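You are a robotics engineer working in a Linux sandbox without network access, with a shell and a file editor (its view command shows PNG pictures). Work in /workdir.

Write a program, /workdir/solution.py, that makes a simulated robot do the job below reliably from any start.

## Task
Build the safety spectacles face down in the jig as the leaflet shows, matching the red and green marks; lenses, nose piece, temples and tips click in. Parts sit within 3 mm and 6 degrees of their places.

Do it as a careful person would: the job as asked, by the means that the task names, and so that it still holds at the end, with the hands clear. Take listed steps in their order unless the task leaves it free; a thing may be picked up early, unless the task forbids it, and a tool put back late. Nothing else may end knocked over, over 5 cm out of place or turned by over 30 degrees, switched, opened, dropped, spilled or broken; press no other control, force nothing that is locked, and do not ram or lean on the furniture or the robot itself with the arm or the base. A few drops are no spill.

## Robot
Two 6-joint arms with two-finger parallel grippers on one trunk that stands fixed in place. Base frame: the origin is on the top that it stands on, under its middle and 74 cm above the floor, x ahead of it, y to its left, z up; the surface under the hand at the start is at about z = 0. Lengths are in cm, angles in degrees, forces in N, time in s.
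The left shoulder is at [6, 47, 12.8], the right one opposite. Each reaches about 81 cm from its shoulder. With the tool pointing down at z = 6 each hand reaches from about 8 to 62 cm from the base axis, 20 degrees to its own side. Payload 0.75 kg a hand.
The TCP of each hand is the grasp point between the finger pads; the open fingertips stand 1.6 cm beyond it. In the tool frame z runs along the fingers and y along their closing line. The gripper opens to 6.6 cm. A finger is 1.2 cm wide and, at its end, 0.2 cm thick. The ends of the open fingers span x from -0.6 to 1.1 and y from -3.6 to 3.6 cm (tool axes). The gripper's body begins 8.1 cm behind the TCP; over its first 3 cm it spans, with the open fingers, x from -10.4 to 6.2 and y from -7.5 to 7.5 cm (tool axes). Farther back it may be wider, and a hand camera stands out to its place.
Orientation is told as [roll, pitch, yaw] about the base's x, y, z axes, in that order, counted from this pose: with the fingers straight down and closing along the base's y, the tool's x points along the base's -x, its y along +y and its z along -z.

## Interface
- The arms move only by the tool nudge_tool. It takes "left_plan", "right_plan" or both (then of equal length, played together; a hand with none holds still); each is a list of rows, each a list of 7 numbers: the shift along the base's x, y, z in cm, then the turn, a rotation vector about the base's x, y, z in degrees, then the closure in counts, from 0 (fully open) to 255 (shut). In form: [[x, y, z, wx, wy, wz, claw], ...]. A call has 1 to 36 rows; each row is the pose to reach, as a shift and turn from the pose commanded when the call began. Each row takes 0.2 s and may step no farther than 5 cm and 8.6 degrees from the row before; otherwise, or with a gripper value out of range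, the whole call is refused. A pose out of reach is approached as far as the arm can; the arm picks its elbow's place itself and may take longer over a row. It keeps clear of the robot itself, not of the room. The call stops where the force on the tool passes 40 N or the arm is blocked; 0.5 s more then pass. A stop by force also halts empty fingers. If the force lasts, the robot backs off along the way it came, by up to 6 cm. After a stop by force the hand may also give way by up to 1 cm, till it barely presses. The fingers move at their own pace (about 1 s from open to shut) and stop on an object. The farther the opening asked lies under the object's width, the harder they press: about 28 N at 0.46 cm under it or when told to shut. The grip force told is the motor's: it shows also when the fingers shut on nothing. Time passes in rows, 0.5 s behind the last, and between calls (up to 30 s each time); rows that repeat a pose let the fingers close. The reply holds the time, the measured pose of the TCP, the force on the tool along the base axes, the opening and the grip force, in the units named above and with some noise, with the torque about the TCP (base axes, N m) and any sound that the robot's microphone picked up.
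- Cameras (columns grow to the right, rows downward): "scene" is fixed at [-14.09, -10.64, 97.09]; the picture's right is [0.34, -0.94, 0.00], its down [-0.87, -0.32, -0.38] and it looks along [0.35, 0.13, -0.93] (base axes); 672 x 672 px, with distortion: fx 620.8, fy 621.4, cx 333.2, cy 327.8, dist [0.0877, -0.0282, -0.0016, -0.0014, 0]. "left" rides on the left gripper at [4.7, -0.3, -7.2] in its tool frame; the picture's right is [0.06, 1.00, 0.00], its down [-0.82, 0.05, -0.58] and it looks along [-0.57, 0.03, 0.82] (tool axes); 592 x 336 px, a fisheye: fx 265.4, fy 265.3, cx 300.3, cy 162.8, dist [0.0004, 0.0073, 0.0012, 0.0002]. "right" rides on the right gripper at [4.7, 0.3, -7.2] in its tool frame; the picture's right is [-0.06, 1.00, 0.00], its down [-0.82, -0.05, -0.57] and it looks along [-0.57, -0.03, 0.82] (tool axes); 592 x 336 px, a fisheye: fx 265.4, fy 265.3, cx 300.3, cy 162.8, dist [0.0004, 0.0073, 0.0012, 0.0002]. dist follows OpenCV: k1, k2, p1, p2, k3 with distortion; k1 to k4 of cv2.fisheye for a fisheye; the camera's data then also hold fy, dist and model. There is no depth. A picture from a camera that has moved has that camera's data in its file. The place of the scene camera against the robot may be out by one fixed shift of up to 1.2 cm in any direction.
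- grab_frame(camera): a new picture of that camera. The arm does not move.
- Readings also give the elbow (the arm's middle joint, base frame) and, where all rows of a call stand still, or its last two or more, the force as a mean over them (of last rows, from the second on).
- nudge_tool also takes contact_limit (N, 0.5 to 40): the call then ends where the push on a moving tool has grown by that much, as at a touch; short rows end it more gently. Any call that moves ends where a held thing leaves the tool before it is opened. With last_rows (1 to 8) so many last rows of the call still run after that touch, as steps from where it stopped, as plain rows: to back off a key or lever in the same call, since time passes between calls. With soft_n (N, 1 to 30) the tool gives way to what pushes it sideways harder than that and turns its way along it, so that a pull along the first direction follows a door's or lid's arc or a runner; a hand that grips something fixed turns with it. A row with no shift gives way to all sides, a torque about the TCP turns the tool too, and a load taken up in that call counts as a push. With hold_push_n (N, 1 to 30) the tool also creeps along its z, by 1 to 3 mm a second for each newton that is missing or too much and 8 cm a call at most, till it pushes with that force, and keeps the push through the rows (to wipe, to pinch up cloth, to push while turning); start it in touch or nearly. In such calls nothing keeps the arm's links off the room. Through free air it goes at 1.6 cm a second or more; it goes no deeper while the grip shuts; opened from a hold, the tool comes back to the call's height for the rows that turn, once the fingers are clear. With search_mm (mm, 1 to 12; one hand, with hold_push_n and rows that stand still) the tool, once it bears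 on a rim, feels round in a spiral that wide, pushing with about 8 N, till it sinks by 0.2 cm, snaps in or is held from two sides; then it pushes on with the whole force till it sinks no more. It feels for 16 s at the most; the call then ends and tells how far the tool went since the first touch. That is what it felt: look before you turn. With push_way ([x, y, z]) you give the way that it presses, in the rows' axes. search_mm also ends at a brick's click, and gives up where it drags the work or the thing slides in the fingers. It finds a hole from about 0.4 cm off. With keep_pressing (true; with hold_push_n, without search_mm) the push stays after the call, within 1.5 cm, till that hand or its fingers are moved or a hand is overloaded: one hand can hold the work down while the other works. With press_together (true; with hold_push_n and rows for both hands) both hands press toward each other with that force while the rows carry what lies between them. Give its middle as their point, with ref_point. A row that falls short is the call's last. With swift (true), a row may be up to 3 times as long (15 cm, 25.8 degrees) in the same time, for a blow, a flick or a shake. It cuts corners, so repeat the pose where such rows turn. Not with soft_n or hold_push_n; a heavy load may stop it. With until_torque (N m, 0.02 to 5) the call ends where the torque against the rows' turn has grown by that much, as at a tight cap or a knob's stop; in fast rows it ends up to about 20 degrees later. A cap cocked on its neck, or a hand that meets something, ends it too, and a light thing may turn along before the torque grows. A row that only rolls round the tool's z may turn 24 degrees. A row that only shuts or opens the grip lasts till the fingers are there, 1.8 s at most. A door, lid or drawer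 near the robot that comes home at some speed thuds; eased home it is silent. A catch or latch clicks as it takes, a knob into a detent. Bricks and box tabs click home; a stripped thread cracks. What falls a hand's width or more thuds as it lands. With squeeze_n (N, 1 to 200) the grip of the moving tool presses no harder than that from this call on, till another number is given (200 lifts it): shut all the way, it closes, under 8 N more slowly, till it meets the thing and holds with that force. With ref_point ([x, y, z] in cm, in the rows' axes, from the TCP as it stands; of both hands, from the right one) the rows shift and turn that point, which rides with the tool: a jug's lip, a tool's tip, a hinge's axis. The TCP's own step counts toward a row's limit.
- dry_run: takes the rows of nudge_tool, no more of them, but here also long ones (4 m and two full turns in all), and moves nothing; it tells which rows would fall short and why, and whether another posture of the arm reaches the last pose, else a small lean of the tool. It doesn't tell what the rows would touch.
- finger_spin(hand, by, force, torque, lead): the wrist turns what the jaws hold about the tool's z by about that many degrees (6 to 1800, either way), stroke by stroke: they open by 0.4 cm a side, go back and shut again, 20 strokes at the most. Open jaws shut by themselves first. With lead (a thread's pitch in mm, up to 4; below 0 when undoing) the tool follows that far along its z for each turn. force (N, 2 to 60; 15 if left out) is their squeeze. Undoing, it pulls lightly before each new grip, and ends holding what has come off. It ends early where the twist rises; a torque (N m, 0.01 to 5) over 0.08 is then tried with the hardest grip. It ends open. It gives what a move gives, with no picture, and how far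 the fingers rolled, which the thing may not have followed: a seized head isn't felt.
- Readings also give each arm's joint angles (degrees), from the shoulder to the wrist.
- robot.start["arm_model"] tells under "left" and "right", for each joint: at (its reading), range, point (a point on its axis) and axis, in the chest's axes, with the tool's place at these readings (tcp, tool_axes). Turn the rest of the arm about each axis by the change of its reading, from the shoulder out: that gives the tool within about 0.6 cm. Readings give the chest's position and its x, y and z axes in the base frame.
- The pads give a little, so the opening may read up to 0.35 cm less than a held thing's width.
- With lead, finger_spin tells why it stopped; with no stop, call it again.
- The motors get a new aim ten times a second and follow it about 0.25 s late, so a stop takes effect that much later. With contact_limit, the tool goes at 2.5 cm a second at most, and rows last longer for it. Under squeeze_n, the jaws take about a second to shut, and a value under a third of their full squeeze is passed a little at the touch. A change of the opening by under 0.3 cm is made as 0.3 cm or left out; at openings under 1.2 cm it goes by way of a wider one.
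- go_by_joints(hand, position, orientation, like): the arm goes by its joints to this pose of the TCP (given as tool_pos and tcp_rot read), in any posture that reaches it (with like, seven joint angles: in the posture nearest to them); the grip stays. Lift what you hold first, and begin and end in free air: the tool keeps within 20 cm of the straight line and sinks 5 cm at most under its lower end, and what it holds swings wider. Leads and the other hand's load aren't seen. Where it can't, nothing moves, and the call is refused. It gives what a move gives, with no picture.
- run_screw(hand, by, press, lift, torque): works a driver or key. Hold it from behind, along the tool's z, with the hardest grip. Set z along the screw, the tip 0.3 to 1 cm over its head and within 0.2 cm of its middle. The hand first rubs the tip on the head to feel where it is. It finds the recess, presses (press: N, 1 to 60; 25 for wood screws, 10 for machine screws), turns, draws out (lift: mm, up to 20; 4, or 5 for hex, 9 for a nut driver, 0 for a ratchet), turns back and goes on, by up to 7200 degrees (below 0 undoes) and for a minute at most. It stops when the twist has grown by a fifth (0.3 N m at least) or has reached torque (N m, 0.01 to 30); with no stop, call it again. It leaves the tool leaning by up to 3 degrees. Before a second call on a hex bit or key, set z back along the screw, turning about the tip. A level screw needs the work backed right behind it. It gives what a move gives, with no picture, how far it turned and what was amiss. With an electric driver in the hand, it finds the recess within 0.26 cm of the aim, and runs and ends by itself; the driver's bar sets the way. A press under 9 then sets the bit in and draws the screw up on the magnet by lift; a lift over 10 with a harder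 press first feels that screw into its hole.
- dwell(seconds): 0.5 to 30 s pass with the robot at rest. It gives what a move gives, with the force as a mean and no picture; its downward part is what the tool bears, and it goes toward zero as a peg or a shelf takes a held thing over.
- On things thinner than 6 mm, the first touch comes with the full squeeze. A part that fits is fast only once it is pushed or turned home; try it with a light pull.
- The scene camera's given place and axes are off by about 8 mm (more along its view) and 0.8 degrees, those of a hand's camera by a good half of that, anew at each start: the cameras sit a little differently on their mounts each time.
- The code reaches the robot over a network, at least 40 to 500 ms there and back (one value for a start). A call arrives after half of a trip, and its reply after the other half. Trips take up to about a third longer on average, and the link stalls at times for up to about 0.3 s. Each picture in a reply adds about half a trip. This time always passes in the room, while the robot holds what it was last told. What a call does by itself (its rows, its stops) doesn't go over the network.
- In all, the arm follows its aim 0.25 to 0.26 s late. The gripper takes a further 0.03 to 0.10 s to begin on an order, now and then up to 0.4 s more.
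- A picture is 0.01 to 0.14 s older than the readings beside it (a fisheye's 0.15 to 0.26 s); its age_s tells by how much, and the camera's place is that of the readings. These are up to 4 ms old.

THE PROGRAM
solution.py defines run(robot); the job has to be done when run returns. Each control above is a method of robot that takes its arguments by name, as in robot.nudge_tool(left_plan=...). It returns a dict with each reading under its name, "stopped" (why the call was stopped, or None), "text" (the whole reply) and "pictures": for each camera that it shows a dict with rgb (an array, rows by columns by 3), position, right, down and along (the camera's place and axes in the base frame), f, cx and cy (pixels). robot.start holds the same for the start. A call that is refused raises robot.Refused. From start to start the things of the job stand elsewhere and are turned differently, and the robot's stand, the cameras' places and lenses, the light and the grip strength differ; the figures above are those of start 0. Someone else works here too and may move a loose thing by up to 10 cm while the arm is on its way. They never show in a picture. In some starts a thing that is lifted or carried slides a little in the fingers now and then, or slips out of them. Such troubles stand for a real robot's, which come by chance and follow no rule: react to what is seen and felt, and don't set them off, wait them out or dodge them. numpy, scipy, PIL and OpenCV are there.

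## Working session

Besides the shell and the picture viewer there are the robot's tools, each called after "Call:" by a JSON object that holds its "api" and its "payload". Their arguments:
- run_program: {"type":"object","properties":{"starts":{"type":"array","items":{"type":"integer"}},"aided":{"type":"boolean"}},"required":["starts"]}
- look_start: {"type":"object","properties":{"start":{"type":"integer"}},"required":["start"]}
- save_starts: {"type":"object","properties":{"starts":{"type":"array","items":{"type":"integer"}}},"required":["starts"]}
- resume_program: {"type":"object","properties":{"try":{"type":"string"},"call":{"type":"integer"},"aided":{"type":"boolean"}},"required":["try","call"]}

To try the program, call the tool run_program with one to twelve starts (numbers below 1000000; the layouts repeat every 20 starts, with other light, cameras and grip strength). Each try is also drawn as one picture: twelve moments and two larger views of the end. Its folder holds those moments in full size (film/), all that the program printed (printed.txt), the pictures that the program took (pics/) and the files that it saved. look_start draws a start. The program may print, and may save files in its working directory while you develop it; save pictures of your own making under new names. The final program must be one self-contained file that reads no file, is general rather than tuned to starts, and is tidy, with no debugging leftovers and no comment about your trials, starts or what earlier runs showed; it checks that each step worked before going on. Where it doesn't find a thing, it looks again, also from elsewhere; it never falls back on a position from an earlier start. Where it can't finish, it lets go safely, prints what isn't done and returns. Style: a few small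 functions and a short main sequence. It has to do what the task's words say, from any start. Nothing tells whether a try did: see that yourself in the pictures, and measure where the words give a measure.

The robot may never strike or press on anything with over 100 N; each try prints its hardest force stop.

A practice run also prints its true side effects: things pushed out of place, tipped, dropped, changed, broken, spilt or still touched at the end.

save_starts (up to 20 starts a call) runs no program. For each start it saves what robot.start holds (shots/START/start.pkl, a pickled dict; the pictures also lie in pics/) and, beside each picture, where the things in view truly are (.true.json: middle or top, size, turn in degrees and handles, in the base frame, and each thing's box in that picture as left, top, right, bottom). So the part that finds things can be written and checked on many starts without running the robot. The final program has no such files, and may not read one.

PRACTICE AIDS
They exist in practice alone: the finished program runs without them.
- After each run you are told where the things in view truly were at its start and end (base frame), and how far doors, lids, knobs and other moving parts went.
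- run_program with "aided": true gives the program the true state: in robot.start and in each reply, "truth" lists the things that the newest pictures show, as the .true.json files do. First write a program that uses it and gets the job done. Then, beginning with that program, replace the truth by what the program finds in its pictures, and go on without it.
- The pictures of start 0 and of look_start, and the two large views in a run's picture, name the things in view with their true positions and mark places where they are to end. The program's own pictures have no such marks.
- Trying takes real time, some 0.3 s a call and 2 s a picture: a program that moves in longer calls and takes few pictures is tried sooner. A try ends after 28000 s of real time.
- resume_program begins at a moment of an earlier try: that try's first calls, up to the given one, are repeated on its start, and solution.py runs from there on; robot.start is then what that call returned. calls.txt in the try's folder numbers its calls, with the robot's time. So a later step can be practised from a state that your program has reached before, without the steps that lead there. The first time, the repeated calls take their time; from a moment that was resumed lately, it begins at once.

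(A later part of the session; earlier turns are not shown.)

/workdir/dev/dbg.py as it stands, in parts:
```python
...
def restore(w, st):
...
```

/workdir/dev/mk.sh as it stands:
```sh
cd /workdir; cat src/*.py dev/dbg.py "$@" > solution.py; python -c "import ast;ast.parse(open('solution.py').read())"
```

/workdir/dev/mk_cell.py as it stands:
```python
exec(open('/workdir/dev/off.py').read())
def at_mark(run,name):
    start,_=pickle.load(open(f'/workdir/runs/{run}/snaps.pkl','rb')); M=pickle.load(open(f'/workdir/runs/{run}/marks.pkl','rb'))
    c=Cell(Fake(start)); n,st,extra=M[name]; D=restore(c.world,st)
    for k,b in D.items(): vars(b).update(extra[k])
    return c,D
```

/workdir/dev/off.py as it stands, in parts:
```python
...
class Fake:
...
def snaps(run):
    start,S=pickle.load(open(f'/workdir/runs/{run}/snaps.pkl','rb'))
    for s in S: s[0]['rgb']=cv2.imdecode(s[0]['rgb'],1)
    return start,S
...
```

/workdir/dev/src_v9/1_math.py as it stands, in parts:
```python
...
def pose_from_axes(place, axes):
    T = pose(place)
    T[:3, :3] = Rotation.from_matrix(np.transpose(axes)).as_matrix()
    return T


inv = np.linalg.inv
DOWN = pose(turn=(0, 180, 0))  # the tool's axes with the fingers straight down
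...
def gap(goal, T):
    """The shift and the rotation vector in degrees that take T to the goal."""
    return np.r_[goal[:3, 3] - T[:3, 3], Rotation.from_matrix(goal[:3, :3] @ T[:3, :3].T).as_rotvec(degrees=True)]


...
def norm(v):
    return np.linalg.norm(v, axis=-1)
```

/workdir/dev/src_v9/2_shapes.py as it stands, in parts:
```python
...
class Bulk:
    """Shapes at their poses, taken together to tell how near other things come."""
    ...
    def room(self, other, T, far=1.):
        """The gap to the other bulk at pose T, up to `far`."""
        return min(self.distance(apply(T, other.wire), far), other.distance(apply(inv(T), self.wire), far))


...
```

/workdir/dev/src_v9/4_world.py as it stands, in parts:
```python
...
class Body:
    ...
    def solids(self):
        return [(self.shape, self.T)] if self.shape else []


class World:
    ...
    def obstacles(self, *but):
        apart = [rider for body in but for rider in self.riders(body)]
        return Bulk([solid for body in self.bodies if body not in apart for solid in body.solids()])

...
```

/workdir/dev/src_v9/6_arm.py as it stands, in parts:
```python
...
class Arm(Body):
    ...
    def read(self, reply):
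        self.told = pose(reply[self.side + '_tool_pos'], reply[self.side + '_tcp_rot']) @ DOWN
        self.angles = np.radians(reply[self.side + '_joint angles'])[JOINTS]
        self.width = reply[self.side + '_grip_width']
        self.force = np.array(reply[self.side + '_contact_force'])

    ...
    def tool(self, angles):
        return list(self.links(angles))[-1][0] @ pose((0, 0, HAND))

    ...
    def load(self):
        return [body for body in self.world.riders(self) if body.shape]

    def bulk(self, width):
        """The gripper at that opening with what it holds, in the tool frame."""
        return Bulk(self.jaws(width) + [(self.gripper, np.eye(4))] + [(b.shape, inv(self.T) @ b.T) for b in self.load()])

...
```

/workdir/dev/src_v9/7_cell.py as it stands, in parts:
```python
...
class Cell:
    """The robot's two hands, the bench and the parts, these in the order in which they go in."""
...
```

Call:
{"api": "run_program", "payload": {"starts": [120,121,122,123,124,125,126,127,128,129,130,131]}}

```text
start 120: the program ran to its end; ended at 1468 s after 859 calls; force stops 0; side effects: none; picture: runs/038_start120/film.png
truly, at the start (base frame, cm): frame front middle [22.5, 27.0, 3.0], turned -90.0 degrees; side shield middle [22.1, -15.5, 3.2], turned -90.0 degrees; side shield middle [22.1, -20.5, 3.2], turned -90.0 degrees; red-dot lens middle [32.0, 32.0, 2.8], turned -90.0 degrees; red-band temple middle [31.0, -15.5, 6.2], turned -90.0 degrees; ear tip middle [29.9, -25.5, 4.0], turned -90.0 degrees; green-dot lens middle [32.2, 22.0, 2.8], turned -92.0 degrees; green-band temple middle [31.0, -20.5, 6.2], turned -90.0 degrees; ear tip middle [29.9, -30.5, 4.0], turned -90.0 degrees; nose piece middle [30.6, -38.3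, 0.8], turned 94.0 degrees; leaflet middle [51.0, -10.6, 13.3], turned -93.0 degrees; steel test ball middle [44.0, 29.0, 1.2], turned -90.0 degrees
truly, at the end (base frame, cm): frame front middle [26.0, 2.0, 3.6], turned -90.0 degrees; side shield middle [25.6, 9.1, 5.9], turned -89.0 degrees; side shield middle [25.6, -5.2, 5.9], turned -89.0 degrees; red-dot lens middle [26.0, 5.7, 3.5], turned -90.0 degrees; red-band temple middle [27.0, 9.2, 8.9], turned -90.0 degrees; ear tip middle [26.1, -5.3, 15.4], turned -87.0 degrees; green-dot lens middle [26.0, -1.8, 3.5], turned -90.0 degrees; green-band temple middle [27.0, -5.2, 8.9], turned -89.0 degrees; ear tip middle [26.2, 9.2, 15.4], turned -91.0 degrees; nose piece middle [26.0, 2.0, 4.0], turned -91.0 degrees; steel test ball middle [44.0, 29.0, 1.2], turned -90.0 degrees; leaflet middle [51.0, -10.6, 13.3], turned -93.0 degrees
The spectacles are built.

start 121: the program ran to its end; ended at 1191 s after 821 calls; force stops 0; side effects: none; picture: runs/038_start121/film.png
truly, at the start (base frame, cm): frame front middle [27.5, 32.0, 3.0], turned -90.0 degrees; side shield middle [27.1, -10.5, 3.2], turned -90.0 degrees; side shield middle [27.1, -15.5, 3.2], turned -90.0 degrees; red-dot lens middle [36.9, 36.9, 2.8], turned -90.0 degrees; red-band temple middle [36.0, -10.5, 6.2], turned -90.0 degrees; ear tip middle [34.9, -20.5, 4.0], turned -90.0 degrees; green-dot lens middle [36.8, 29.4, 2.4], turned -101.0 degrees; green-band temple middle [36.0, -15.5, 6.2], turned -90.0 degrees; ear tip middle [34.9, -25.5, 4.0], turned -90.0 degrees; nose piece middle [24.8, -0.4, 1.1], turned 101.0 degrees; leaflet middle [57.0, 9.2, 13.3], turned -78.0 degrees
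truly, at the end (base frame, cm): frame front middle [31.0, 7.0, 3.6], turned -91.0 degrees; side shield middle [30.7, 14.2, 5.9], turned -89.0 degrees; side shield middle [30.5, -0.2, 5.9], turned -92.0 degrees; red-dot lens middle [31.1, 10.7, 3.5], turned -91.0 degrees; red-band temple middle [32.1, 14.2, 8.9], turned -89.0 degrees; ear tip middle [31.1, -0.2, 15.4], turned -91.0 degrees; green-dot lens middle [31.0, 3.2, 3.5], turned -91.0 degrees; green-band temple middle [31.9, -0.2, 8.9], turned -90.0 degrees; ear tip middle [31.2, 14.2, 15.4], turned -91.0 degrees; nose piece middle [31.1, 7.0, 4.0], turned -90.0 degrees; steel test ball middle [49.0, 34.0, 1.2], turned -90.0 degrees
The spectacles are built.

start 122: the program ran to its end; ended at 712 s after 459 calls; force stops 0; side effects: none; picture: runs/038_start122/film.png
truly, at the start (base frame, cm): frame front middle [28.0, 22.0, 3.0], turned -91.0 degrees; side shield middle [27.1, -20.5, 3.2], turned -90.0 degrees; side shield middle [27.1, -25.5, 3.2], turned -90.0 degrees; red-dot lens middle [37.0, 27.0, 2.8], turned -90.0 degrees; red-band temple middle [36.0, -20.5, 6.2], turned -90.0 degrees; ear tip middle [34.9, -30.5, 4.0], turned -90.0 degrees; green-dot lens middle [37.0, 18.8, 2.6], turned -98.0 degrees; green-band temple middle [36.0, -25.5, 6.2], turned -90.0 degrees; ear tip middle [34.9, -35.5, 4.0], turned -90.0 degrees; nose piece middle [42.7, -44.0, 0.8], turned -57.0 degrees; leaflet middle [52.0, -10.9, 13.3], turned -79.0 degrees; steel test ball middle [49.0, 24.0, 1.2], turned -90.0 degrees
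truly, at the end (base frame, cm): frame front middle [30.9, -3.1, 3.6], turned -90.0 degrees; side shield middle [27.1, -20.5, 3.2], turned -90.0 degrees; side shield middle [27.1, -25.5, 3.2], turned -90.0 degrees; red-dot lens middle [30.9, 0.7, 3.5], turned -89.0 degrees; red-band temple middle [36.0, -20.5, 6.2], turned -90.0 degrees; ear tip middle [34.9, -30.5, 4.0], turned -90.0 degrees; green-dot lens middle [30.9, -6.8, 3.5], turned -90.0 degrees; green-band temple middle [32.0, -10.3, 8.9], turned -87.0 degrees; ear tip middle [34.9, -35.5, 4.0], turned -90.0 degrees; nose piece middle [31.0, -3.0, 4.0], turned -92.0 degrees; leaflet middle [52.0, -10.9, 13.3], turned -79.0 degrees; steel test ball middle [49.0, 24.0, 1.2], turned -90.0 degrees
red temple: no clear way for the right hand
red temple: no clear way for the right hand
red temple: no clear way for the right hand
red temple: no clear way for the right hand
red temple: no clear way for the right hand
red temple: no clear way for the right hand
red temple: no clear way for the right hand
red temple: no clear way for the right hand
red temple: no clear way for the right hand
red temple: no clear way for the right hand
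red temple: no clear way for the right hand
red temple: no clear way for the right hand
right hand: no clear way for the right hand
Not done: red temple, green side shield, red side shield, red side ear tip, green side ear tip

start 123: the program ran to its end; ended at 1468 s after 948 calls; force stops 0; side effects: none; picture: runs/038_start123/film.png
truly, at the start (base frame, cm): frame front middle [27.5, 27.0, 3.0], turned -90.0 degrees; side shield middle [27.1, -15.5, 3.2], turned -90.0 degrees; side shield middle [27.1, -20.5, 3.2], turned -90.0 degrees; red-dot lens middle [37.0, 31.4, 2.8], turned -99.0 degrees; red-band temple middle [36.0, -15.5, 6.2], turned -90.0 degrees; ear tip middle [34.9, -25.5, 4.0], turned -90.0 degrees; green-dot lens middle [37.0, 22.0, 2.8], turned -90.0 degrees; green-band temple middle [36.0, -20.5, 6.2], turned -90.0 degrees; ear tip middle [34.9, -30.5, 4.0], turned -90.0 degrees; nose piece middle [34.0, -34.7, 1.0], turned 94.0 degrees; leaflet middle [58.1, -8.0, 13.3], turned -101.0 degrees
truly, at the end (base frame, cm): frame front middle [31.0, 1.9, 3.6], turned -90.0 degrees; side shield middle [30.5, 9.1, 5.9], turned -90.0 degrees; side shield middle [30.6, -5.2, 5.9], turned -92.0 degrees; red-dot lens middle [31.0, 5.7, 3.5], turned -89.0 degrees; red-band temple middle [31.9, 9.1, 8.9], turned -90.0 degrees; ear tip middle [31.2, -5.3, 15.4], turned -89.0 degrees; green-dot lens middle [31.0, -1.8, 3.5], turned -90.0 degrees; green-band temple middle [32.0, -5.3, 8.9], turned -89.0 degrees; ear tip middle [31.1, 9.1, 15.4], turned -90.0 degrees; nose piece middle [31.0, 1.9, 4.0], turned -90.0 degrees; steel test ball middle [49.0, 29.0, 1.2], turned -90.0 degrees
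The spectacles are built.

start 124: the program ran to its end; ended at 1420 s after 890 calls; force stops 0; side effects: none; picture: runs/038_start124/film.png
truly, at the start (base frame, cm): frame front middle [22.5, 37.0, 3.0], turned -90.0 degrees; side shield middle [22.1, -5.5, 3.2], turned -90.0 degrees; side shield middle [22.1, -10.5, 3.2], turned -90.0 degrees; red-dot lens middle [32.0, 42.0, 2.8], turned -90.0 degrees; red-band temple middle [31.0, -5.5, 6.2], turned -90.0 degrees; ear tip middle [29.9, -15.5, 4.0], turned -90.0 degrees; green-dot lens middle [31.5, 35.2, 2.3], turned -81.0 degrees; green-band temple middle [31.0, -10.5, 6.2], turned -90.0 degrees; ear tip middle [29.9, -20.5, 4.0], turned -90.0 degrees; nose piece middle [31.3, -27.3, 0.8], turned 49.0 degrees; leaflet middle [52.1, -1.7, 13.3], turned -109.0 degrees; steel test ball middle [44.0, 39.0, 1.2], turned -90.0 degrees
truly, at the end (base frame, cm): frame front middle [26.0, 12.0, 3.6], turned -91.0 degrees; side shield middle [25.7, 19.1, 5.9], turned -90.0 degrees; side shield middle [25.5, 4.8, 5.9], turned -90.0 degrees; red-dot lens middle [26.1, 15.7, 3.5], turned -91.0 degrees; red-band temple middle [27.1, 19.1, 8.9], turned -90.0 degrees; ear tip middle [26.1, 4.8, 15.4], turned -91.0 degrees; green-dot lens middle [26.0, 8.2, 3.5], turned -91.0 degrees; green-band temple middle [26.9, 4.7, 8.9], turned -90.0 degrees; ear tip middle [26.2, 19.2, 15.4], turned -91.0 degrees; nose piece middle [26.1, 11.9, 4.0], turned -90.0 degrees; steel test ball middle [44.0, 39.0, 1.2], turned -90.0 degrees
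The spectacles are built.

start 125: the program ran to its end; ended at 2465 s after 1865 calls; force stops 0; side effects: none; picture: runs/038_start125/film.png
truly, at the start (base frame, cm): frame front middle [17.5, 32.0, 3.0], turned -90.0 degrees; side shield middle [17.1, -10.5, 3.2], turned -90.0 degrees; side shield middle [17.1, -15.5, 3.2], turned -90.0 degrees; red-dot lens middle [27.0, 36.3, 2.8], turned -89.0 degrees; red-band temple middle [26.0, -10.5, 6.2], turned -90.0 degrees; ear tip middle [24.9, -20.5, 4.0], turned -90.0 degrees; green-dot lens middle [27.2, 28.4, 2.7], turned -84.0 degrees; green-band temple middle [26.0, -15.5, 6.2], turned -90.0 degrees; ear tip middle [24.9, -25.5, 4.0], turned -90.0 degrees; nose piece middle [15.4, -4.2, 1.2], turned -42.0 degrees; leaflet middle [47.4, 3.4, 13.3], turned -103.0 degrees; steel test ball middle [39.0, 34.0, 1.2], turned -90.0 degrees
truly, at the end (base frame, cm): frame front middle [20.9, 6.9, 3.6], turned -90.0 degrees; side shield middle [20.5, 14.2, 5.9], turned -92.0 degrees; side shield middle [20.6, -0.2, 5.9], turned -92.0 degrees; red-dot lens middle [20.9, 10.7, 3.5], turned -90.0 degrees; red-band temple middle [21.9, 14.2, 8.9], turned -93.0 degrees; ear tip middle [21.1, -0.2, 15.4], turned -92.0 degrees; green-dot lens middle [21.0, 3.2, 3.5], turned -90.0 degrees; green-band temple middle [22.0, -0.2, 8.9], turned -92.0 degrees; ear tip middle [21.1, 14.2, 15.4], turned -92.0 degrees; nose piece middle [21.0, 7.0, 4.0], turned -90.0 degrees; steel test ball middle [39.0, 34.0, 1.2], turned -90.0 degrees
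nose piece: it does not go in
nose piece: it does not go in
nose piece: it cannot be brought to its seat like this
The spectacles are built.

start 126: the program ran to its end; ended at 1505 s after 863 calls; force stops 0; side effects: none; picture: runs/038_start126/film.png
truly, at the start (base frame, cm): frame front middle [17.5, 17.0, 3.0], turned -90.0 degrees; side shield middle [17.1, -25.5, 3.2], turned -90.0 degrees; side shield middle [17.1, -30.5, 3.2], turned -90.0 degrees; red-dot lens middle [26.6, 22.4, 2.8], turned -88.0 degrees; red-band temple middle [26.0, -25.5, 6.2], turned -90.0 degrees; ear tip middle [24.9, -35.5, 4.0], turned -90.0 degrees; green-dot lens middle [26.9, 13.4, 2.7], turned -93.0 degrees; green-band temple middle [26.0, -30.5, 6.2], turned -90.0 degrees; ear tip middle [24.9, -40.5, 4.0], turned -90.0 degrees; nose piece middle [14.0, -19.9, 1.1], turned 115.0 degrees; steel test ball middle [39.0, 19.0, 1.2], turned -90.0 degrees; leaflet middle [48.0, -11.7, 13.3], turned -94.0 degrees
truly, at the end (base frame, cm): frame front middle [21.0, -8.0, 3.6], turned -90.0 degrees; side shield middle [20.6, -0.8, 5.9], turned -93.0 degrees; side shield middle [20.5, -15.2, 5.9], turned -90.0 degrees; red-dot lens middle [21.0, -4.3, 3.5], turned -90.0 degrees; red-band temple middle [22.0, -0.8, 8.9], turned -94.0 degrees; ear tip middle [21.0, -15.2, 15.4], turned -90.0 degrees; green-dot lens middle [20.9, -11.8, 3.5], turned -90.0 degrees; green-band temple middle [21.9, -15.2, 8.9], turned -90.0 degrees; ear tip middle [21.1, -0.8, 15.4], turned -92.0 degrees; nose piece middle [21.0, -8.0, 4.0], turned -90.0 degrees; steel test ball middle [39.0, 19.0, 1.2], turned -90.0 degrees; leaflet middle [48.0, -11.7, 13.3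], turned -94.0 degrees
green lens: it is not where it was
The spectacles are built.

start 127: the program ran to its end; ended at 2376 s after 1875 calls; force stops 2, the hardest at 43 N; side effects: none; picture: runs/038_start127/film.png
truly, at the start (base frame, cm): frame front middle [27.5, 32.0, 3.0], turned -90.0 degrees; side shield middle [27.1, -10.5, 3.2], turned -90.0 degrees; side shield middle [27.1, -15.5, 3.2], turned -90.0 degrees; red-dot lens middle [37.0, 37.0, 2.8], turned -90.0 degrees; red-band temple middle [36.0, -10.5, 6.2], turned -90.0 degrees; ear tip middle [34.9, -20.5, 4.0], turned -90.0 degrees; green-dot lens middle [36.3, 28.3, 2.7], turned -94.0 degrees; green-band temple middle [36.0, -15.5, 6.2], turned -90.0 degrees; ear tip middle [34.9, -25.5, 4.0], turned -90.0 degrees; nose piece middle [36.7, 1.9, 1.0], turned -170.0 degrees; leaflet middle [54.8, -3.0, 13.3], turned -75.0 degrees; steel test ball middle [49.0, 34.0, 1.2], turned -90.0 degrees
truly, at the end (base frame, cm): frame front middle [31.0, 6.9, 3.6], turned -90.0 degrees; side shield middle [30.6, 14.1, 5.9], turned -87.0 degrees; side shield middle [30.6, -0.3, 5.9], turned -88.0 degrees; red-dot lens middle [31.0, 10.7, 3.5], turned -89.0 degrees; red-band temple middle [32.0, 14.1, 8.9], turned -87.0 degrees; ear tip middle [31.1, -0.3, 15.4], turned -88.0 degrees; green-dot lens middle [31.0, 3.2, 3.5], turned -90.0 degrees; green-band temple middle [32.0, -0.3, 8.9], turned -88.0 degrees; ear tip middle [31.1, 14.1, 15.4], turned -89.0 degrees; nose piece middle [31.0, 6.9, 4.0], turned -89.0 degrees; steel test ball middle [49.0, 34.0, 1.2], turned -90.0 degrees
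nose piece: it cannot be brought to its seat like this
nose piece: it cannot be brought to its seat like this
The spectacles are built.

start 128: the program ran to its end; ended at 1512 s after 858 calls; force stops 0; side effects: none; picture: runs/038_start128/film.png
truly, at the start (base frame, cm): frame front middle [27.5, 22.0, 3.0], turned -90.0 degrees; side shield middle [27.1, -20.5, 3.2], turned -90.0 degrees; side shield middle [27.1, -25.5, 3.2], turned -90.0 degrees; red-dot lens middle [37.0, 27.0, 2.8], turned -90.0 degrees; red-band temple middle [36.0, -20.5, 6.2], turned -90.0 degrees; ear tip middle [34.9, -30.5, 4.0], turned -90.0 degrees; green-dot lens middle [37.2, 20.0, 2.3], turned -93.0 degrees; green-band temple middle [36.0, -25.5, 6.2], turned -90.0 degrees; ear tip middle [34.9, -35.5, 4.0], turned -90.0 degrees; nose piece middle [38.2, -14.6, 0.8], turned 92.0 degrees; steel test ball middle [49.0, 24.0, 1.2], turned -90.0 degrees; leaflet middle [56.8, -13.7, 13.3], turned -106.0 degrees
truly, at the end (base frame, cm): frame front middle [30.9, -3.1, 3.6], turned -90.0 degrees; side shield middle [30.5, 4.1, 5.9], turned -89.0 degrees; side shield middle [30.6, -10.4, 5.9], turned -86.0 degrees; red-dot lens middle [30.9, 0.7, 3.5], turned -90.0 degrees; red-band temple middle [31.9, 4.1, 8.9], turned -86.0 degrees; ear tip middle [31.1, -10.3, 15.4], turned -88.0 degrees; green-dot lens middle [31.0, -6.8, 3.5], turned -90.0 degrees; green-band temple middle [32.0, -10.3, 8.9], turned -86.0 degrees; ear tip middle [31.0, 4.1, 15.4], turned -89.0 degrees; nose piece middle [31.0, -3.1, 4.0], turned -90.0 degrees; steel test ball middle [49.0, 24.0, 1.2], turned -90.0 degrees
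The spectacles are built.

start 129: the program ran to its end; ended at 1608 s after 819 calls; force stops 0; side effects: none; picture: runs/038_start129/film.png
truly, at the start (base frame, cm): frame front middle [27.5, 22.0, 3.0], turned -90.0 degrees; side shield middle [27.1, -20.5, 3.2], turned -90.0 degrees; side shield middle [27.1, -25.5, 3.2], turned -90.0 degrees; red-dot lens middle [36.1, 25.6, 2.6], turned -100.0 degrees; red-band temple middle [36.0, -20.5, 6.2], turned -90.0 degrees; ear tip middle [34.9, -30.5, 4.0], turned -90.0 degrees; green-dot lens middle [37.0, 17.0, 2.8], turned -90.0 degrees; green-band temple middle [36.0, -25.5, 6.2], turned -90.0 degrees; ear tip middle [34.9, -35.5, 4.0], turned -90.0 degrees; nose piece middle [38.3, -12.9, 0.8], turned -113.0 degrees; leaflet middle [52.8, -15.4, 13.3], turned -89.0 degrees; steel test ball middle [49.0, 24.0, 1.2], turned -90.0 degrees
truly, at the end (base frame, cm): frame front middle [31.0, -3.0, 3.6], turned -90.0 degrees; side shield middle [30.5, 4.2, 5.9], turned -89.0 degrees; side shield middle [30.6, -10.3, 5.9], turned -88.0 degrees; red-dot lens middle [30.9, 0.7, 3.5], turned -89.0 degrees; red-band temple middle [31.9, 4.2, 8.9], turned -88.0 degrees; ear tip middle [31.1, -10.2, 15.4], turned -90.0 degrees; green-dot lens middle [31.0, -6.8, 3.5], turned -90.0 degrees; green-band temple middle [32.0, -10.2, 8.9], turned -88.0 degrees; ear tip middle [31.1, 4.1, 15.4], turned -88.0 degrees; nose piece middle [31.0, -3.0, 4.0], turned -90.0 degrees; steel test ball middle [49.0, 24.0, 1.2], turned -90.0 degrees; leaflet middle [52.8, -15.4, 13.3], turned -89.0 degrees
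The spectacles are built.

start 130: the program ran to its end; ended at 1490 s after 943 calls; force stops 0; side effects: none; picture: runs/038_start130/film.png
truly, at the start (base frame, cm): frame front middle [27.5, 27.0, 3.0], turned -90.0 degrees; side shield middle [27.1, -15.5, 3.2], turned -90.0 degrees; side shield middle [27.1, -20.5, 3.2], turned -90.0 degrees; red-dot lens middle [36.6, 31.9, 2.8], turned -99.0 degrees; red-band temple middle [36.0, -15.5, 6.2], turned -90.0 degrees; ear tip middle [34.9, -25.5, 4.0], turned -90.0 degrees; green-dot lens middle [37.5, 25.1, 2.3], turned -89.0 degrees; green-band temple middle [36.0, -20.5, 6.2], turned -90.0 degrees; ear tip middle [34.9, -30.5, 4.0], turned -90.0 degrees; nose piece middle [40.7, -29.8, 0.8], turned -166.0 degrees; leaflet middle [59.5, 3.3, 13.3], turned -93.0 degrees; steel test ball middle [49.0, 29.0, 1.2], turned -90.0 degrees
truly, at the end (base frame, cm): frame front middle [31.0, 2.0, 3.6], turned -90.0 degrees; side shield middle [30.7, 9.1, 5.9], turned -90.0 degrees; side shield middle [30.6, -5.2, 5.9], turned -92.0 degrees; red-dot lens middle [31.1, 5.7, 3.5], turned -90.0 degrees; red-band temple middle [32.1, 9.2, 8.9], turned -90.0 degrees; ear tip middle [31.1, -5.2, 15.4], turned -91.0 degrees; green-dot lens middle [31.0, -1.8, 3.5], turned -90.0 degrees; green-band temple middle [32.0, -5.2, 8.9], turned -90.0 degrees; ear tip middle [31.2, 9.2, 15.4], turned -92.0 degrees; nose piece middle [31.1, 2.0, 4.0], turned -90.0 degrees; steel test ball middle [49.0, 29.0, 1.2], turned -90.0 degrees
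nose piece: the fingers missed it
nose piece: the fingers missed it
nose piece: no clear way for the right hand
The spectacles are built.

start 131: the program ran to its end; ended at 1427 s after 843 calls; force stops 0; side effects: none; picture: runs/038_start131/film.png
truly, at the start (base frame, cm): frame front middle [22.5, 27.0, 3.0], turned -90.0 degrees; side shield middle [22.1, -15.5, 3.2], turned -90.0 degrees; side shield middle [22.1, -20.5, 3.2], turned -90.0 degrees; red-dot lens middle [32.0, 32.0, 2.8], turned -90.0 degrees; red-band temple middle [31.0, -15.5, 6.2], turned -90.0 degrees; ear tip middle [29.9, -25.5, 4.0], turned -90.0 degrees; green-dot lens middle [32.0, 23.8, 2.6], turned -86.0 degrees; green-band temple middle [31.0, -20.5, 6.2], turned -90.0 degrees; ear tip middle [29.9, -30.5, 4.0], turned -90.0 degrees; nose piece middle [31.2, -37.0, 0.8], turned -32.0 degrees; leaflet middle [55.2, -4.0, 13.3], turned -90.0 degrees; steel test ball middle [44.0, 29.0, 1.2], turned -90.0 degrees
truly, at the end (base frame, cm): frame front middle [26.0, 1.9, 3.6], turned -89.0 degrees; side shield middle [25.5, 9.2, 5.9], turned -92.0 degrees; side shield middle [25.7, -5.2, 5.9], turned -89.0 degrees; red-dot lens middle [25.9, 5.7, 3.5], turned -89.0 degrees; red-band temple middle [26.9, 9.2, 8.9], turned -92.0 degrees; ear tip middle [26.2, -5.2, 15.4], turned -90.0 degrees; green-dot lens middle [26.0, -1.8, 3.5], turned -89.0 degrees; green-band temple middle [27.1, -5.2, 8.9], turned -88.0 degrees; ear tip middle [26.0, 9.2, 15.4], turned -90.0 degrees; nose piece middle [26.0, 1.9, 4.0], turned -90.0 degrees; steel test ball middle [44.0, 29.0, 1.2], turned -90.0 degrees
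The spectacles are built.
```

```bash
cd /workdir; ls runs/038_start122 runs/038_start122/film; ls runs/038_start122/pics | tail -8; tail -32 runs/038_start122/calls.txt | cut -c1-220
```

```text
runs/038_start122:
calls.txt
film
film.png
pics
printed.txt
solution.py

runs/038_start122/film:
00_0s.png
01_24s.png
02_72s.png
03_93s.png
04_125s.png
05_185s.png
06_233s.png
07_328s.png
08_407s.png
09_494s.png
10_675s.png
11_712s.png
473_right.json
473_right.png
474_left.json
474_left.png
502_right.json
502_right.png
503_left.json
503_left.png
428 677.0 s grab_frame
429 678.3 s nudge_tool
430 679.1 s nudge_tool
431 679.9 s nudge_tool
432 680.6 s nudge_tool
433 681.4 s nudge_tool
434 682.2 s nudge_tool
435 683.0 s nudge_tool
436 683.9 s nudge_tool
437 684.6 s nudge_tool
438 685.4 s nudge_tool
439 686.2 s nudge_tool
440 687.0 s nudge_tool
441 687.9 s nudge_tool
442 688.6 s nudge_tool
443 689.4 s nudge_tool
444 690.2 s nudge_tool
445 691.0 s nudge_tool
446 691.8 s nudge_tool
447 692.6 s nudge_tool
448 693.4 s nudge_tool
449 694.2 s nudge_tool
450 695.0 s nudge_tool
451 695.8 s nudge_tool
452 697.4 s nudge_tool
453 698.2 s nudge_tool
454 699.0 s nudge_tool
455 699.8 s nudge_tool
456 699.9 s grab_frame
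457 700.7 s grab_frame
458 706.9 s nudge_tool
459 712.0 s nudge_tool
```

View /workdir/runs/038_start122/film.png

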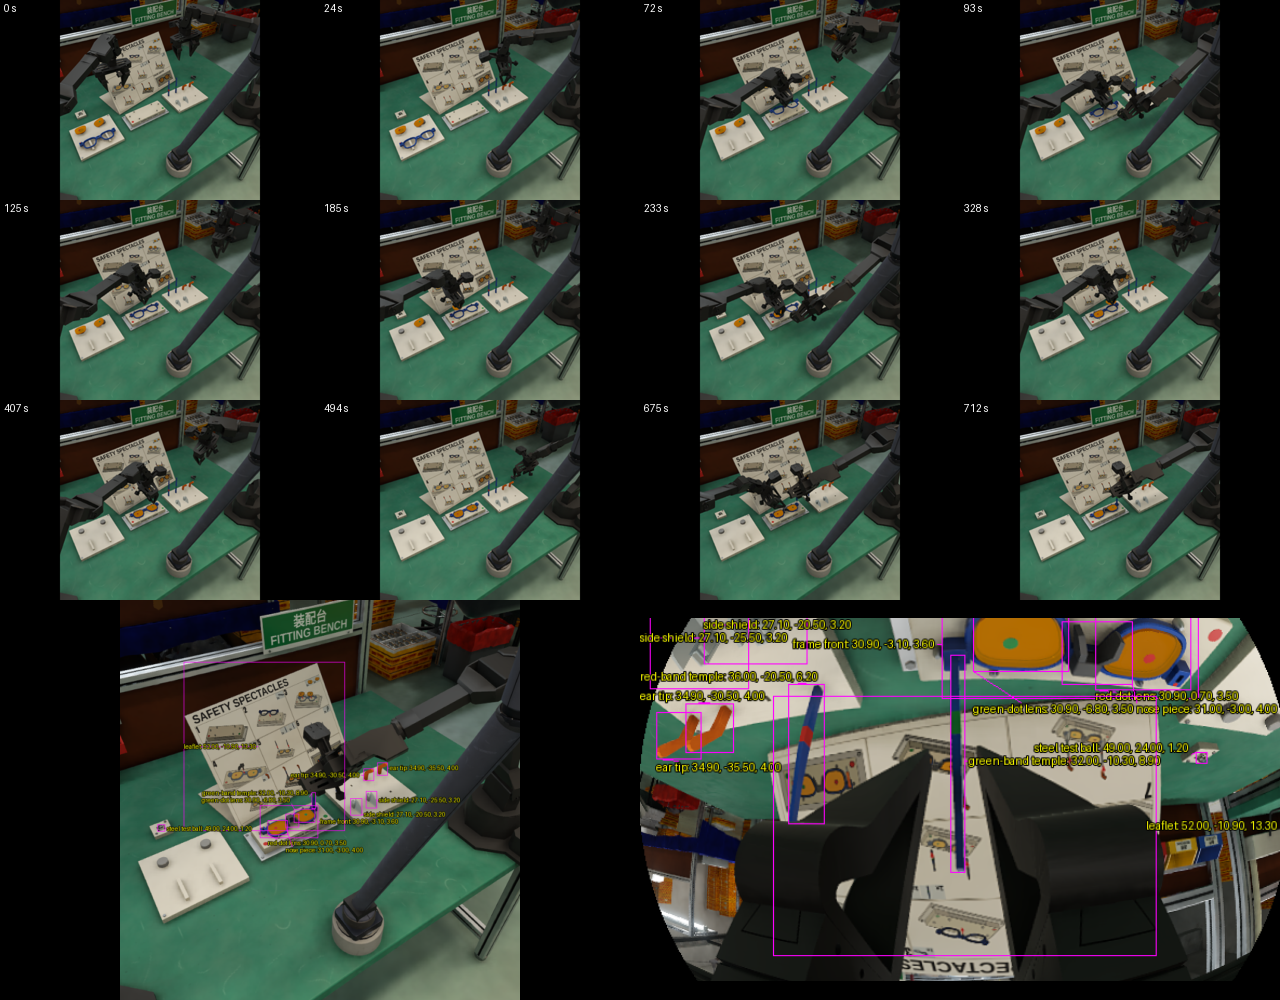

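```bash
cd /workdir; cp solution.py dev/solution_038.py; sh dev/mk.sh; tail -25 dev/dbg.py | cut -c1-200
```

```text
def recover(c, part):
    _recover(c, part)
    if FAILS.get(part, 0) >= GIVE_UP[0] and part.base in c.hands: set_down(c, part)
_settle = Cell.settle
def settle(c):
    if not STATE: return _settle(c)
    n, st, extra = RESUME[1]; D = restore(c.world, st); NOW[0] = n
    for name, b in D.items(): vars(b).update(extra[name])
Cell.settle = settle
_run = run
def run(robot):
    global RESUME
    if STATE:
        import base64, zlib
        RESUME = _pk.loads(zlib.decompress(base64.b64decode(STATE)))
    robot = Counted(robot, STATE and RESUME[0])
    if 'plan_drops' in globals(): plan_drops(robot.start)
    try: _run(robot)
    except SystemExit: pass
    except Exception: log(_tb.format_exc()); raise
    finally:
        if CELL[0]:
            for p in CELL[0].parts: log('FINAL', short(p.name), _done(p), rel(p.seat(), p))
        open('log.txt', 'w').write('\n'.join(LOG) + '\n')
        _pk.dump((dict(robot.start), SNAPS), open('snaps.pkl', 'wb')); _pk.dump(CALLS, open('calls.pkl', 'wb')); _pk.dump(MARKS, open('marks.pkl', 'wb')); _pk.dump(TRACE, open('trace.pkl', 'wb')); _pk
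```

Call:
{"api": "run_program", "payload": {"starts": [122,125,127,130], "aided": true}}

```text
start 122: the program ran to its end; ended at 1414 s after 982 calls; force stops 0; side effects: none; picture: runs/039_start122/film.png
truly, at the start (base frame, cm): frame front middle [28.0, 22.0, 3.0], turned -91.0 degrees; side shield middle [27.1, -20.5, 3.2], turned -90.0 degrees; side shield middle [27.1, -25.5, 3.2], turned -90.0 degrees; red-dot lens middle [37.0, 27.0, 2.8], turned -90.0 degrees; red-band temple middle [36.0, -20.5, 6.2], turned -90.0 degrees; ear tip middle [34.9, -30.5, 4.0], turned -90.0 degrees; green-dot lens middle [37.0, 18.8, 2.6], turned -98.0 degrees; green-band temple middle [36.0, -25.5, 6.2], turned -90.0 degrees; ear tip middle [34.9, -35.5, 4.0], turned -90.0 degrees; nose piece middle [42.7, -44.0, 0.8], turned -57.0 degrees; leaflet middle [52.0, -10.9, 13.3], turned -79.0 degrees; steel test ball middle [49.0, 24.0, 1.2], turned -90.0 degrees
truly, at the end (base frame, cm): frame front middle [31.0, -3.1, 3.6], turned -90.0 degrees; side shield middle [30.5, 4.1, 5.9], turned -88.0 degrees; side shield middle [30.6, -10.3, 5.9], turned -86.0 degrees; red-dot lens middle [30.9, 0.7, 3.5], turned -90.0 degrees; red-band temple middle [31.9, 4.1, 8.9], turned -86.0 degrees; ear tip middle [31.1, -10.3, 15.4], turned -87.0 degrees; green-dot lens middle [31.0, -6.8, 3.5], turned -90.0 degrees; green-band temple middle [32.0, -10.3, 8.9], turned -86.0 degrees; ear tip middle [31.1, 4.1, 15.4], turned -89.0 degrees; nose piece middle [31.0, -3.0, 4.0], turned -92.0 degrees; steel test ball middle [49.0, 24.0, 1.2], turned -90.0 degrees; leaflet middle [52.0, -10.9, 13.3], turned -79.0 degrees
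The spectacles are built.

start 125: the program ran to its end; ended at 1374 s after 947 calls; force stops 0; side effects: none; picture: runs/039_start125/film.png
truly, at the start (base frame, cm): frame front middle [17.5, 32.0, 3.0], turned -90.0 degrees; side shield middle [17.1, -10.5, 3.2], turned -90.0 degrees; side shield middle [17.1, -15.5, 3.2], turned -90.0 degrees; red-dot lens middle [27.0, 36.3, 2.8], turned -89.0 degrees; red-band temple middle [26.0, -10.5, 6.2], turned -90.0 degrees; ear tip middle [24.9, -20.5, 4.0], turned -90.0 degrees; green-dot lens middle [27.2, 28.4, 2.7], turned -84.0 degrees; green-band temple middle [26.0, -15.5, 6.2], turned -90.0 degrees; ear tip middle [24.9, -25.5, 4.0], turned -90.0 degrees; nose piece middle [15.4, -4.2, 1.2], turned -42.0 degrees; leaflet middle [47.4, 3.4, 13.3], turned -103.0 degrees; steel test ball middle [39.0, 34.0, 1.2], turned -90.0 degrees
truly, at the end (base frame, cm): frame front middle [21.0, 7.0, 3.6], turned -90.0 degrees; side shield middle [20.7, 14.2, 5.9], turned -92.0 degrees; side shield middle [20.6, -0.1, 5.9], turned -96.0 degrees; red-dot lens middle [21.1, 10.7, 3.5], turned -90.0 degrees; red-band temple middle [22.1, 14.2, 8.9], turned -91.0 degrees; ear tip middle [21.1, -0.1, 15.4], turned -95.0 degrees; green-dot lens middle [21.0, 3.2, 3.5], turned -91.0 degrees; green-band temple middle [22.0, -0.2, 8.9], turned -94.0 degrees; ear tip middle [21.2, 14.2, 15.5], turned -91.0 degrees; nose piece middle [21.1, 7.0, 4.0], turned -89.0 degrees; steel test ball middle [39.0, 34.0, 1.2], turned -90.0 degrees
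The spectacles are built.

start 127: the program ran to its end; ended at 1795 s after 1258 calls; force stops 1, the hardest at 43 N; side effects: none; picture: runs/039_start127/film.png
truly, at the start (base frame, cm): frame front middle [27.5, 32.0, 3.0], turned -90.0 degrees; side shield middle [27.1, -10.5, 3.2], turned -90.0 degrees; side shield middle [27.1, -15.5, 3.2], turned -90.0 degrees; red-dot lens middle [37.0, 37.0, 2.8], turned -90.0 degrees; red-band temple middle [36.0, -10.5, 6.2], turned -90.0 degrees; ear tip middle [34.9, -20.5, 4.0], turned -90.0 degrees; green-dot lens middle [36.3, 28.3, 2.7], turned -94.0 degrees; green-band temple middle [36.0, -15.5, 6.2], turned -90.0 degrees; ear tip middle [34.9, -25.5, 4.0], turned -90.0 degrees; nose piece middle [36.7, 1.9, 1.0], turned -170.0 degrees; leaflet middle [54.8, -3.0, 13.3], turned -75.0 degrees; steel test ball middle [49.0, 34.0, 1.2], turned -90.0 degrees
truly, at the end (base frame, cm): frame front middle [31.0, 6.9, 3.6], turned -90.0 degrees; side shield middle [30.5, 14.1, 5.9], turned -89.0 degrees; side shield middle [30.6, -0.3, 5.9], turned -88.0 degrees; red-dot lens middle [30.9, 10.7, 3.5], turned -90.0 degrees; red-band temple middle [31.9, 14.1, 8.9], turned -90.0 degrees; ear tip middle [31.2, -0.3, 15.4], turned -88.0 degrees; green-dot lens middle [31.0, 3.2, 3.5], turned -90.0 degrees; green-band temple middle [32.0, -0.3, 8.9], turned -88.0 degrees; ear tip middle [31.0, 14.1, 15.4], turned -90.0 degrees; nose piece middle [31.0, 6.9, 4.0], turned -90.0 degrees; steel test ball middle [49.0, 34.0, 1.2], turned -90.0 degrees
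nose piece: it cannot be brought to its seat like this
The spectacles are built.

start 130: the program ran to its end; ended at 1522 s after 998 calls; force stops 0; side effects: none; picture: runs/039_start130/film.png
truly, at the start (base frame, cm): frame front middle [27.5, 27.0, 3.0], turned -90.0 degrees; side shield middle [27.1, -15.5, 3.2], turned -90.0 degrees; side shield middle [27.1, -20.5, 3.2], turned -90.0 degrees; red-dot lens middle [36.6, 31.9, 2.8], turned -99.0 degrees; red-band temple middle [36.0, -15.5, 6.2], turned -90.0 degrees; ear tip middle [34.9, -25.5, 4.0], turned -90.0 degrees; green-dot lens middle [37.5, 25.1, 2.3], turned -89.0 degrees; green-band temple middle [36.0, -20.5, 6.2], turned -90.0 degrees; ear tip middle [34.9, -30.5, 4.0], turned -90.0 degrees; nose piece middle [40.7, -29.8, 0.8], turned -166.0 degrees; leaflet middle [59.5, 3.3, 13.3], turned -93.0 degrees; steel test ball middle [49.0, 29.0, 1.2], turned -90.0 degrees
truly, at the end (base frame, cm): frame front middle [31.0, 2.0, 3.6], turned -89.0 degrees; side shield middle [30.5, 9.1, 5.9], turned -87.0 degrees; side shield middle [30.7, -5.3, 5.9], turned -89.0 degrees; red-dot lens middle [31.0, 5.7, 3.5], turned -90.0 degrees; red-band temple middle [31.9, 9.2, 8.9], turned -89.0 degrees; ear tip middle [31.2, -5.2, 15.4], turned -88.0 degrees; green-dot lens middle [31.0, -1.8, 3.5], turned -89.0 degrees; green-band temple middle [32.1, -5.2, 8.9], turned -89.0 degrees; ear tip middle [31.1, 9.2, 15.4], turned -89.0 degrees; nose piece middle [31.1, 1.9, 4.0], turned -88.0 degrees; steel test ball middle [49.0, 29.0, 1.2], turned -90.0 degrees
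nose piece: it cannot be brought to its seat like this
The spectacles are built.
```

```bash
cd /workdir; export OMP_NUM_THREADS=1 OPENBLAS_NUM_THREADS=1; grep -n "MARK\| take " runs/039_start122/log.txt | sed 's/(err.*grip//' | cut -c1-150; cat runs/038_start122/pics/502_right.json | head -c 700; echo; cat > /tmp/t6.py <<'E'
exec(open('/workdir/dev/mk_cell.py').read())
import json,time
M=pickle.load(open('/workdir/runs/039_start122/marks.pkl','rb'))
start,S=pickle.load(open('/workdir/runs/039_start122/snaps.pkl','rb'))
for mk in [m for m in M if 'tem' in m or 'shi' in m]:
  c,D=at_mark('039_start122',mk); h=c.hands[1]
  ob=c.world.obstacles(h)
  print(mk, rel(np.eye(4),h.T@DOWN), 'told',rel(np.eye(4),h.told@DOWN),'w',h.width,'room',ob.room(h.bulk(h.width),h.T,2.5),'leaf',Bulk(c.leaflet.solids()).room(h.bulk(h.width),h.T,4), np.degrees(h.angles))
j=json.load(open('/workdir/runs/038_start122/pics/502_right.json'))
eye=pose_from_axes(j['position'],[j['right'],j['down'],j['along']])
c=Cell(Fake(start)); h=c.hands[1]; mount=inv(h.T)@h.camera.T
print('038 told',rel(np.eye(4),eye@inv(mount)@DOWN))
E
python /tmp/t6.py
```

```text
10:  11    38 MARK fra0
15:  26    58   take fra [-2.9  24.92  2.86 -0.03  0.68 -0.55]  left direct w1.26 open 2.7 [  1.   -0.    0.2   0.  -10.  -90. ]
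33:  77   122 MARK redlen0
61: 107   192   take redlen [ 6.16 26.36  2.82 -0.5   0.04  0.47]  left direct w3.89 open 5.3 [ -0.   -0.    0.3   0.  -15.  -90. ]
85: 179   286 MARK grelen0
113: 207   337   take grelen [  5.79  25.51   2.36 -25.65  -6.8   -4.28]  left direct w3.89 open 5.3 [ -0.   -0.    0.3   0.  -15.  -90. ]
137: 275   435 MARK nospie0
171: 316   532   take nospie [ 11.63 -40.42   0.49   0.1  -12.38  33.23]  right direct w1.52 open 2.9 [  0.2  -0.    0.3  -0.  -10.    0. ]
189: 370   602 MARK gretem0
194: 388   638   take gretem [  4.17 -15.43   0.78   0.67  -0.85  -0.15]  right direct w0.39 open 1.8 [  0.3  -0.    3.1  -0.  -35.    0. ]
242: 551   791 MARK redtem0
247: 568   822   take redtem [  3.91 -24.84   0.82   0.2   -0.3   -2.83]  right direct w0.39 open 1.8 [  0.3   0.    3.1   0.  -35.   -0. ]
265: 610   880 MARK greshi0
270: 635   936   take greshi [ -3.56 -15.02   0.73   1.2   -0.06   0.17]  right direct w4.02 open 5.4 [ -1.4   0.2   0.6   0.  -40.   90. ]
304: 736  1060 MARK redshi0
309: 753  1091   take redshi [ -3.45 -24.51   0.7    0.65  -1.4    0.96]  right direct w4.02 open 5.4 [ -1.4   0.2   0.6   0.  -40.   90. ]
328: 818  1167 MARK redtip0
333: 849  1227   take redtip [  3.43 -39.63  -7.98   1.55  -1.94  -0.42]  right direct w1.01 open 1.7 [  0.    0.2   1.1  -0.  -50.   90. ]
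351: 914  1299 MARK gretip0
356: 934  1338   take gretip [  3.32 -20.42  -7.86   0.45  -2.67  -2.87]  right direct w1.01 open 1.7 [ -0.    0.2   1.1   0.  -50.   90. ]
{"position": [22.92, -11.18, 14.32], "right": [0.0131, 0.9999, -0.0053], "down": [0.3367, 0.0006, 0.9416], "along": [0.9415, -0.0142, -0.3367], "f": 265.4, "cx": 300.3, "cy": 162.8, "fy": 265.3, "dist": [0.0004, 0.0073, 0.0012, 0.0002], "model": "fisheye", "age_s": 0.183}
gretem0 [31.85 -2.91  9.82 -0.8  -8.27 -1.14] told [31.98 -3.77  9.62 -1.9  -7.   -1.2 ] w 2.89 room 1.6876612063879026 leaf 4.0 [61.8 30.8 70.9 -7.3 76.9 64.6]
redtem0 [ 30.54 -10.13  11.42   0.02 -33.89   4.11] told [ 30.82 -11.09  11.3   -1.7  -33.4    4.  ] w 1.79 room 0.6231749302328751 leaf 4.0 [ 68.8  10.6 105.6 -37.7  56.3  84.6]
greshi0 [ 30.54   4.51  11.65  -0.79 -34.84   4.37] told [ 30.95   3.56  11.43  -2.4  -34.1    4.5 ] w 1.79 room 0.5191162977057 leaf 4.0 [ 74.8  37.   62.9 -34.4  73.2  79.2]
redshi0 [  35.63   -9.28   10.46   -1.37  -32.34 -179.81] told [  35.54   -9.86   10.62   -1.1   -33.7  -179.4 ] w 6.55 room 2.0651559329999722 leaf 3.1147174355291796 [  42.2   43.7   52.4   23.7  108.2 -135.5]
038 told [ 30.74 -11.22  11.28  -2.58 -35.09   3.5 ]
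```

```bash
cd /workdir; export OMP_NUM_THREADS=1 OPENBLAS_NUM_THREADS=1; cat > /tmp/t7.py <<'E'
exec(open('/workdir/dev/mk_cell.py').read())
for run in sys.argv[1:]:
  M=pickle.load(open(f'/workdir/runs/{run}/marks.pkl','rb')); out=[]; G=[]
  start,_=pickle.load(open(f'/workdir/runs/{run}/snaps.pkl','rb')); c=Cell(Fake(start))
  for mk,(n,st,extra) in M.items():
    D=restore(c.world,st)
    for k,b in D.items(): vars(b).update(extra[k])
    for h in c.hands:
      T=h.tool(h.angles+h.offsets.angles); g=gap(h.T,T); G.append((norm(g[:3]),norm(g[3:])))
      ob=c.world.obstacles(h); b=h.bulk(h.width); r0,r1=ob.room(b,h.T,2.5),ob.room(b,T,2.6)
      if r1<min(2.5,r0-.15+2.5*norm(g[:3])/16)+.03 and r0<2: out.append('%s %s %.2f>%.2f'%(mk,h.side[0],r0,r1))
  print(run,np.median(G,0),np.max(G,0),out)
E
python /tmp/t7.py 039_start122 039_start125 039_start127 039_start130 037_start106 037_start101 037_start112 037_start96 037_start100 037_start116
```

```text
039_start122 [0.14 0.25] [0.36 0.43] ['redtem0 r 0.62>0.44']
039_start125 [0.13 0.23] [0.24 0.43] ['redshi0 r 1.09>0.95']
039_start127 [0.15 0.43] [0.42 0.8 ] []
039_start130 [0.13 0.27] [0.27 0.5 ] []
037_start106 [0.25 0.34] [0.46 0.85] ['greshi0 r 0.89>0.72', 'redtip0 l 1.07>0.96', 'redtip1 r 0.08>-0.07', 'redtip2 r 0.12>-0.04', 'redtip3 r 0.15>-0.04', 'gretip0 r 0.13>-0.04']
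037_start101 [0.24 0.33] [0.33 0.48] ['gretem0 l 0.89>0.72', 'redshi0 r 1.09>0.89', 'gretip0 r 1.13>0.96']
037_start112 [0.11 0.39] [0.26 0.85] []
037_start96 [0.16 0.47] [0.29 0.92] []
037_start100 [0.14 0.23] [0.26 0.44] ['redshi0 r 1.08>0.96', 'redtip0 r 1.09>0.96']
037_start116 [0.17 0.36] [0.37 0.8 ] []
```

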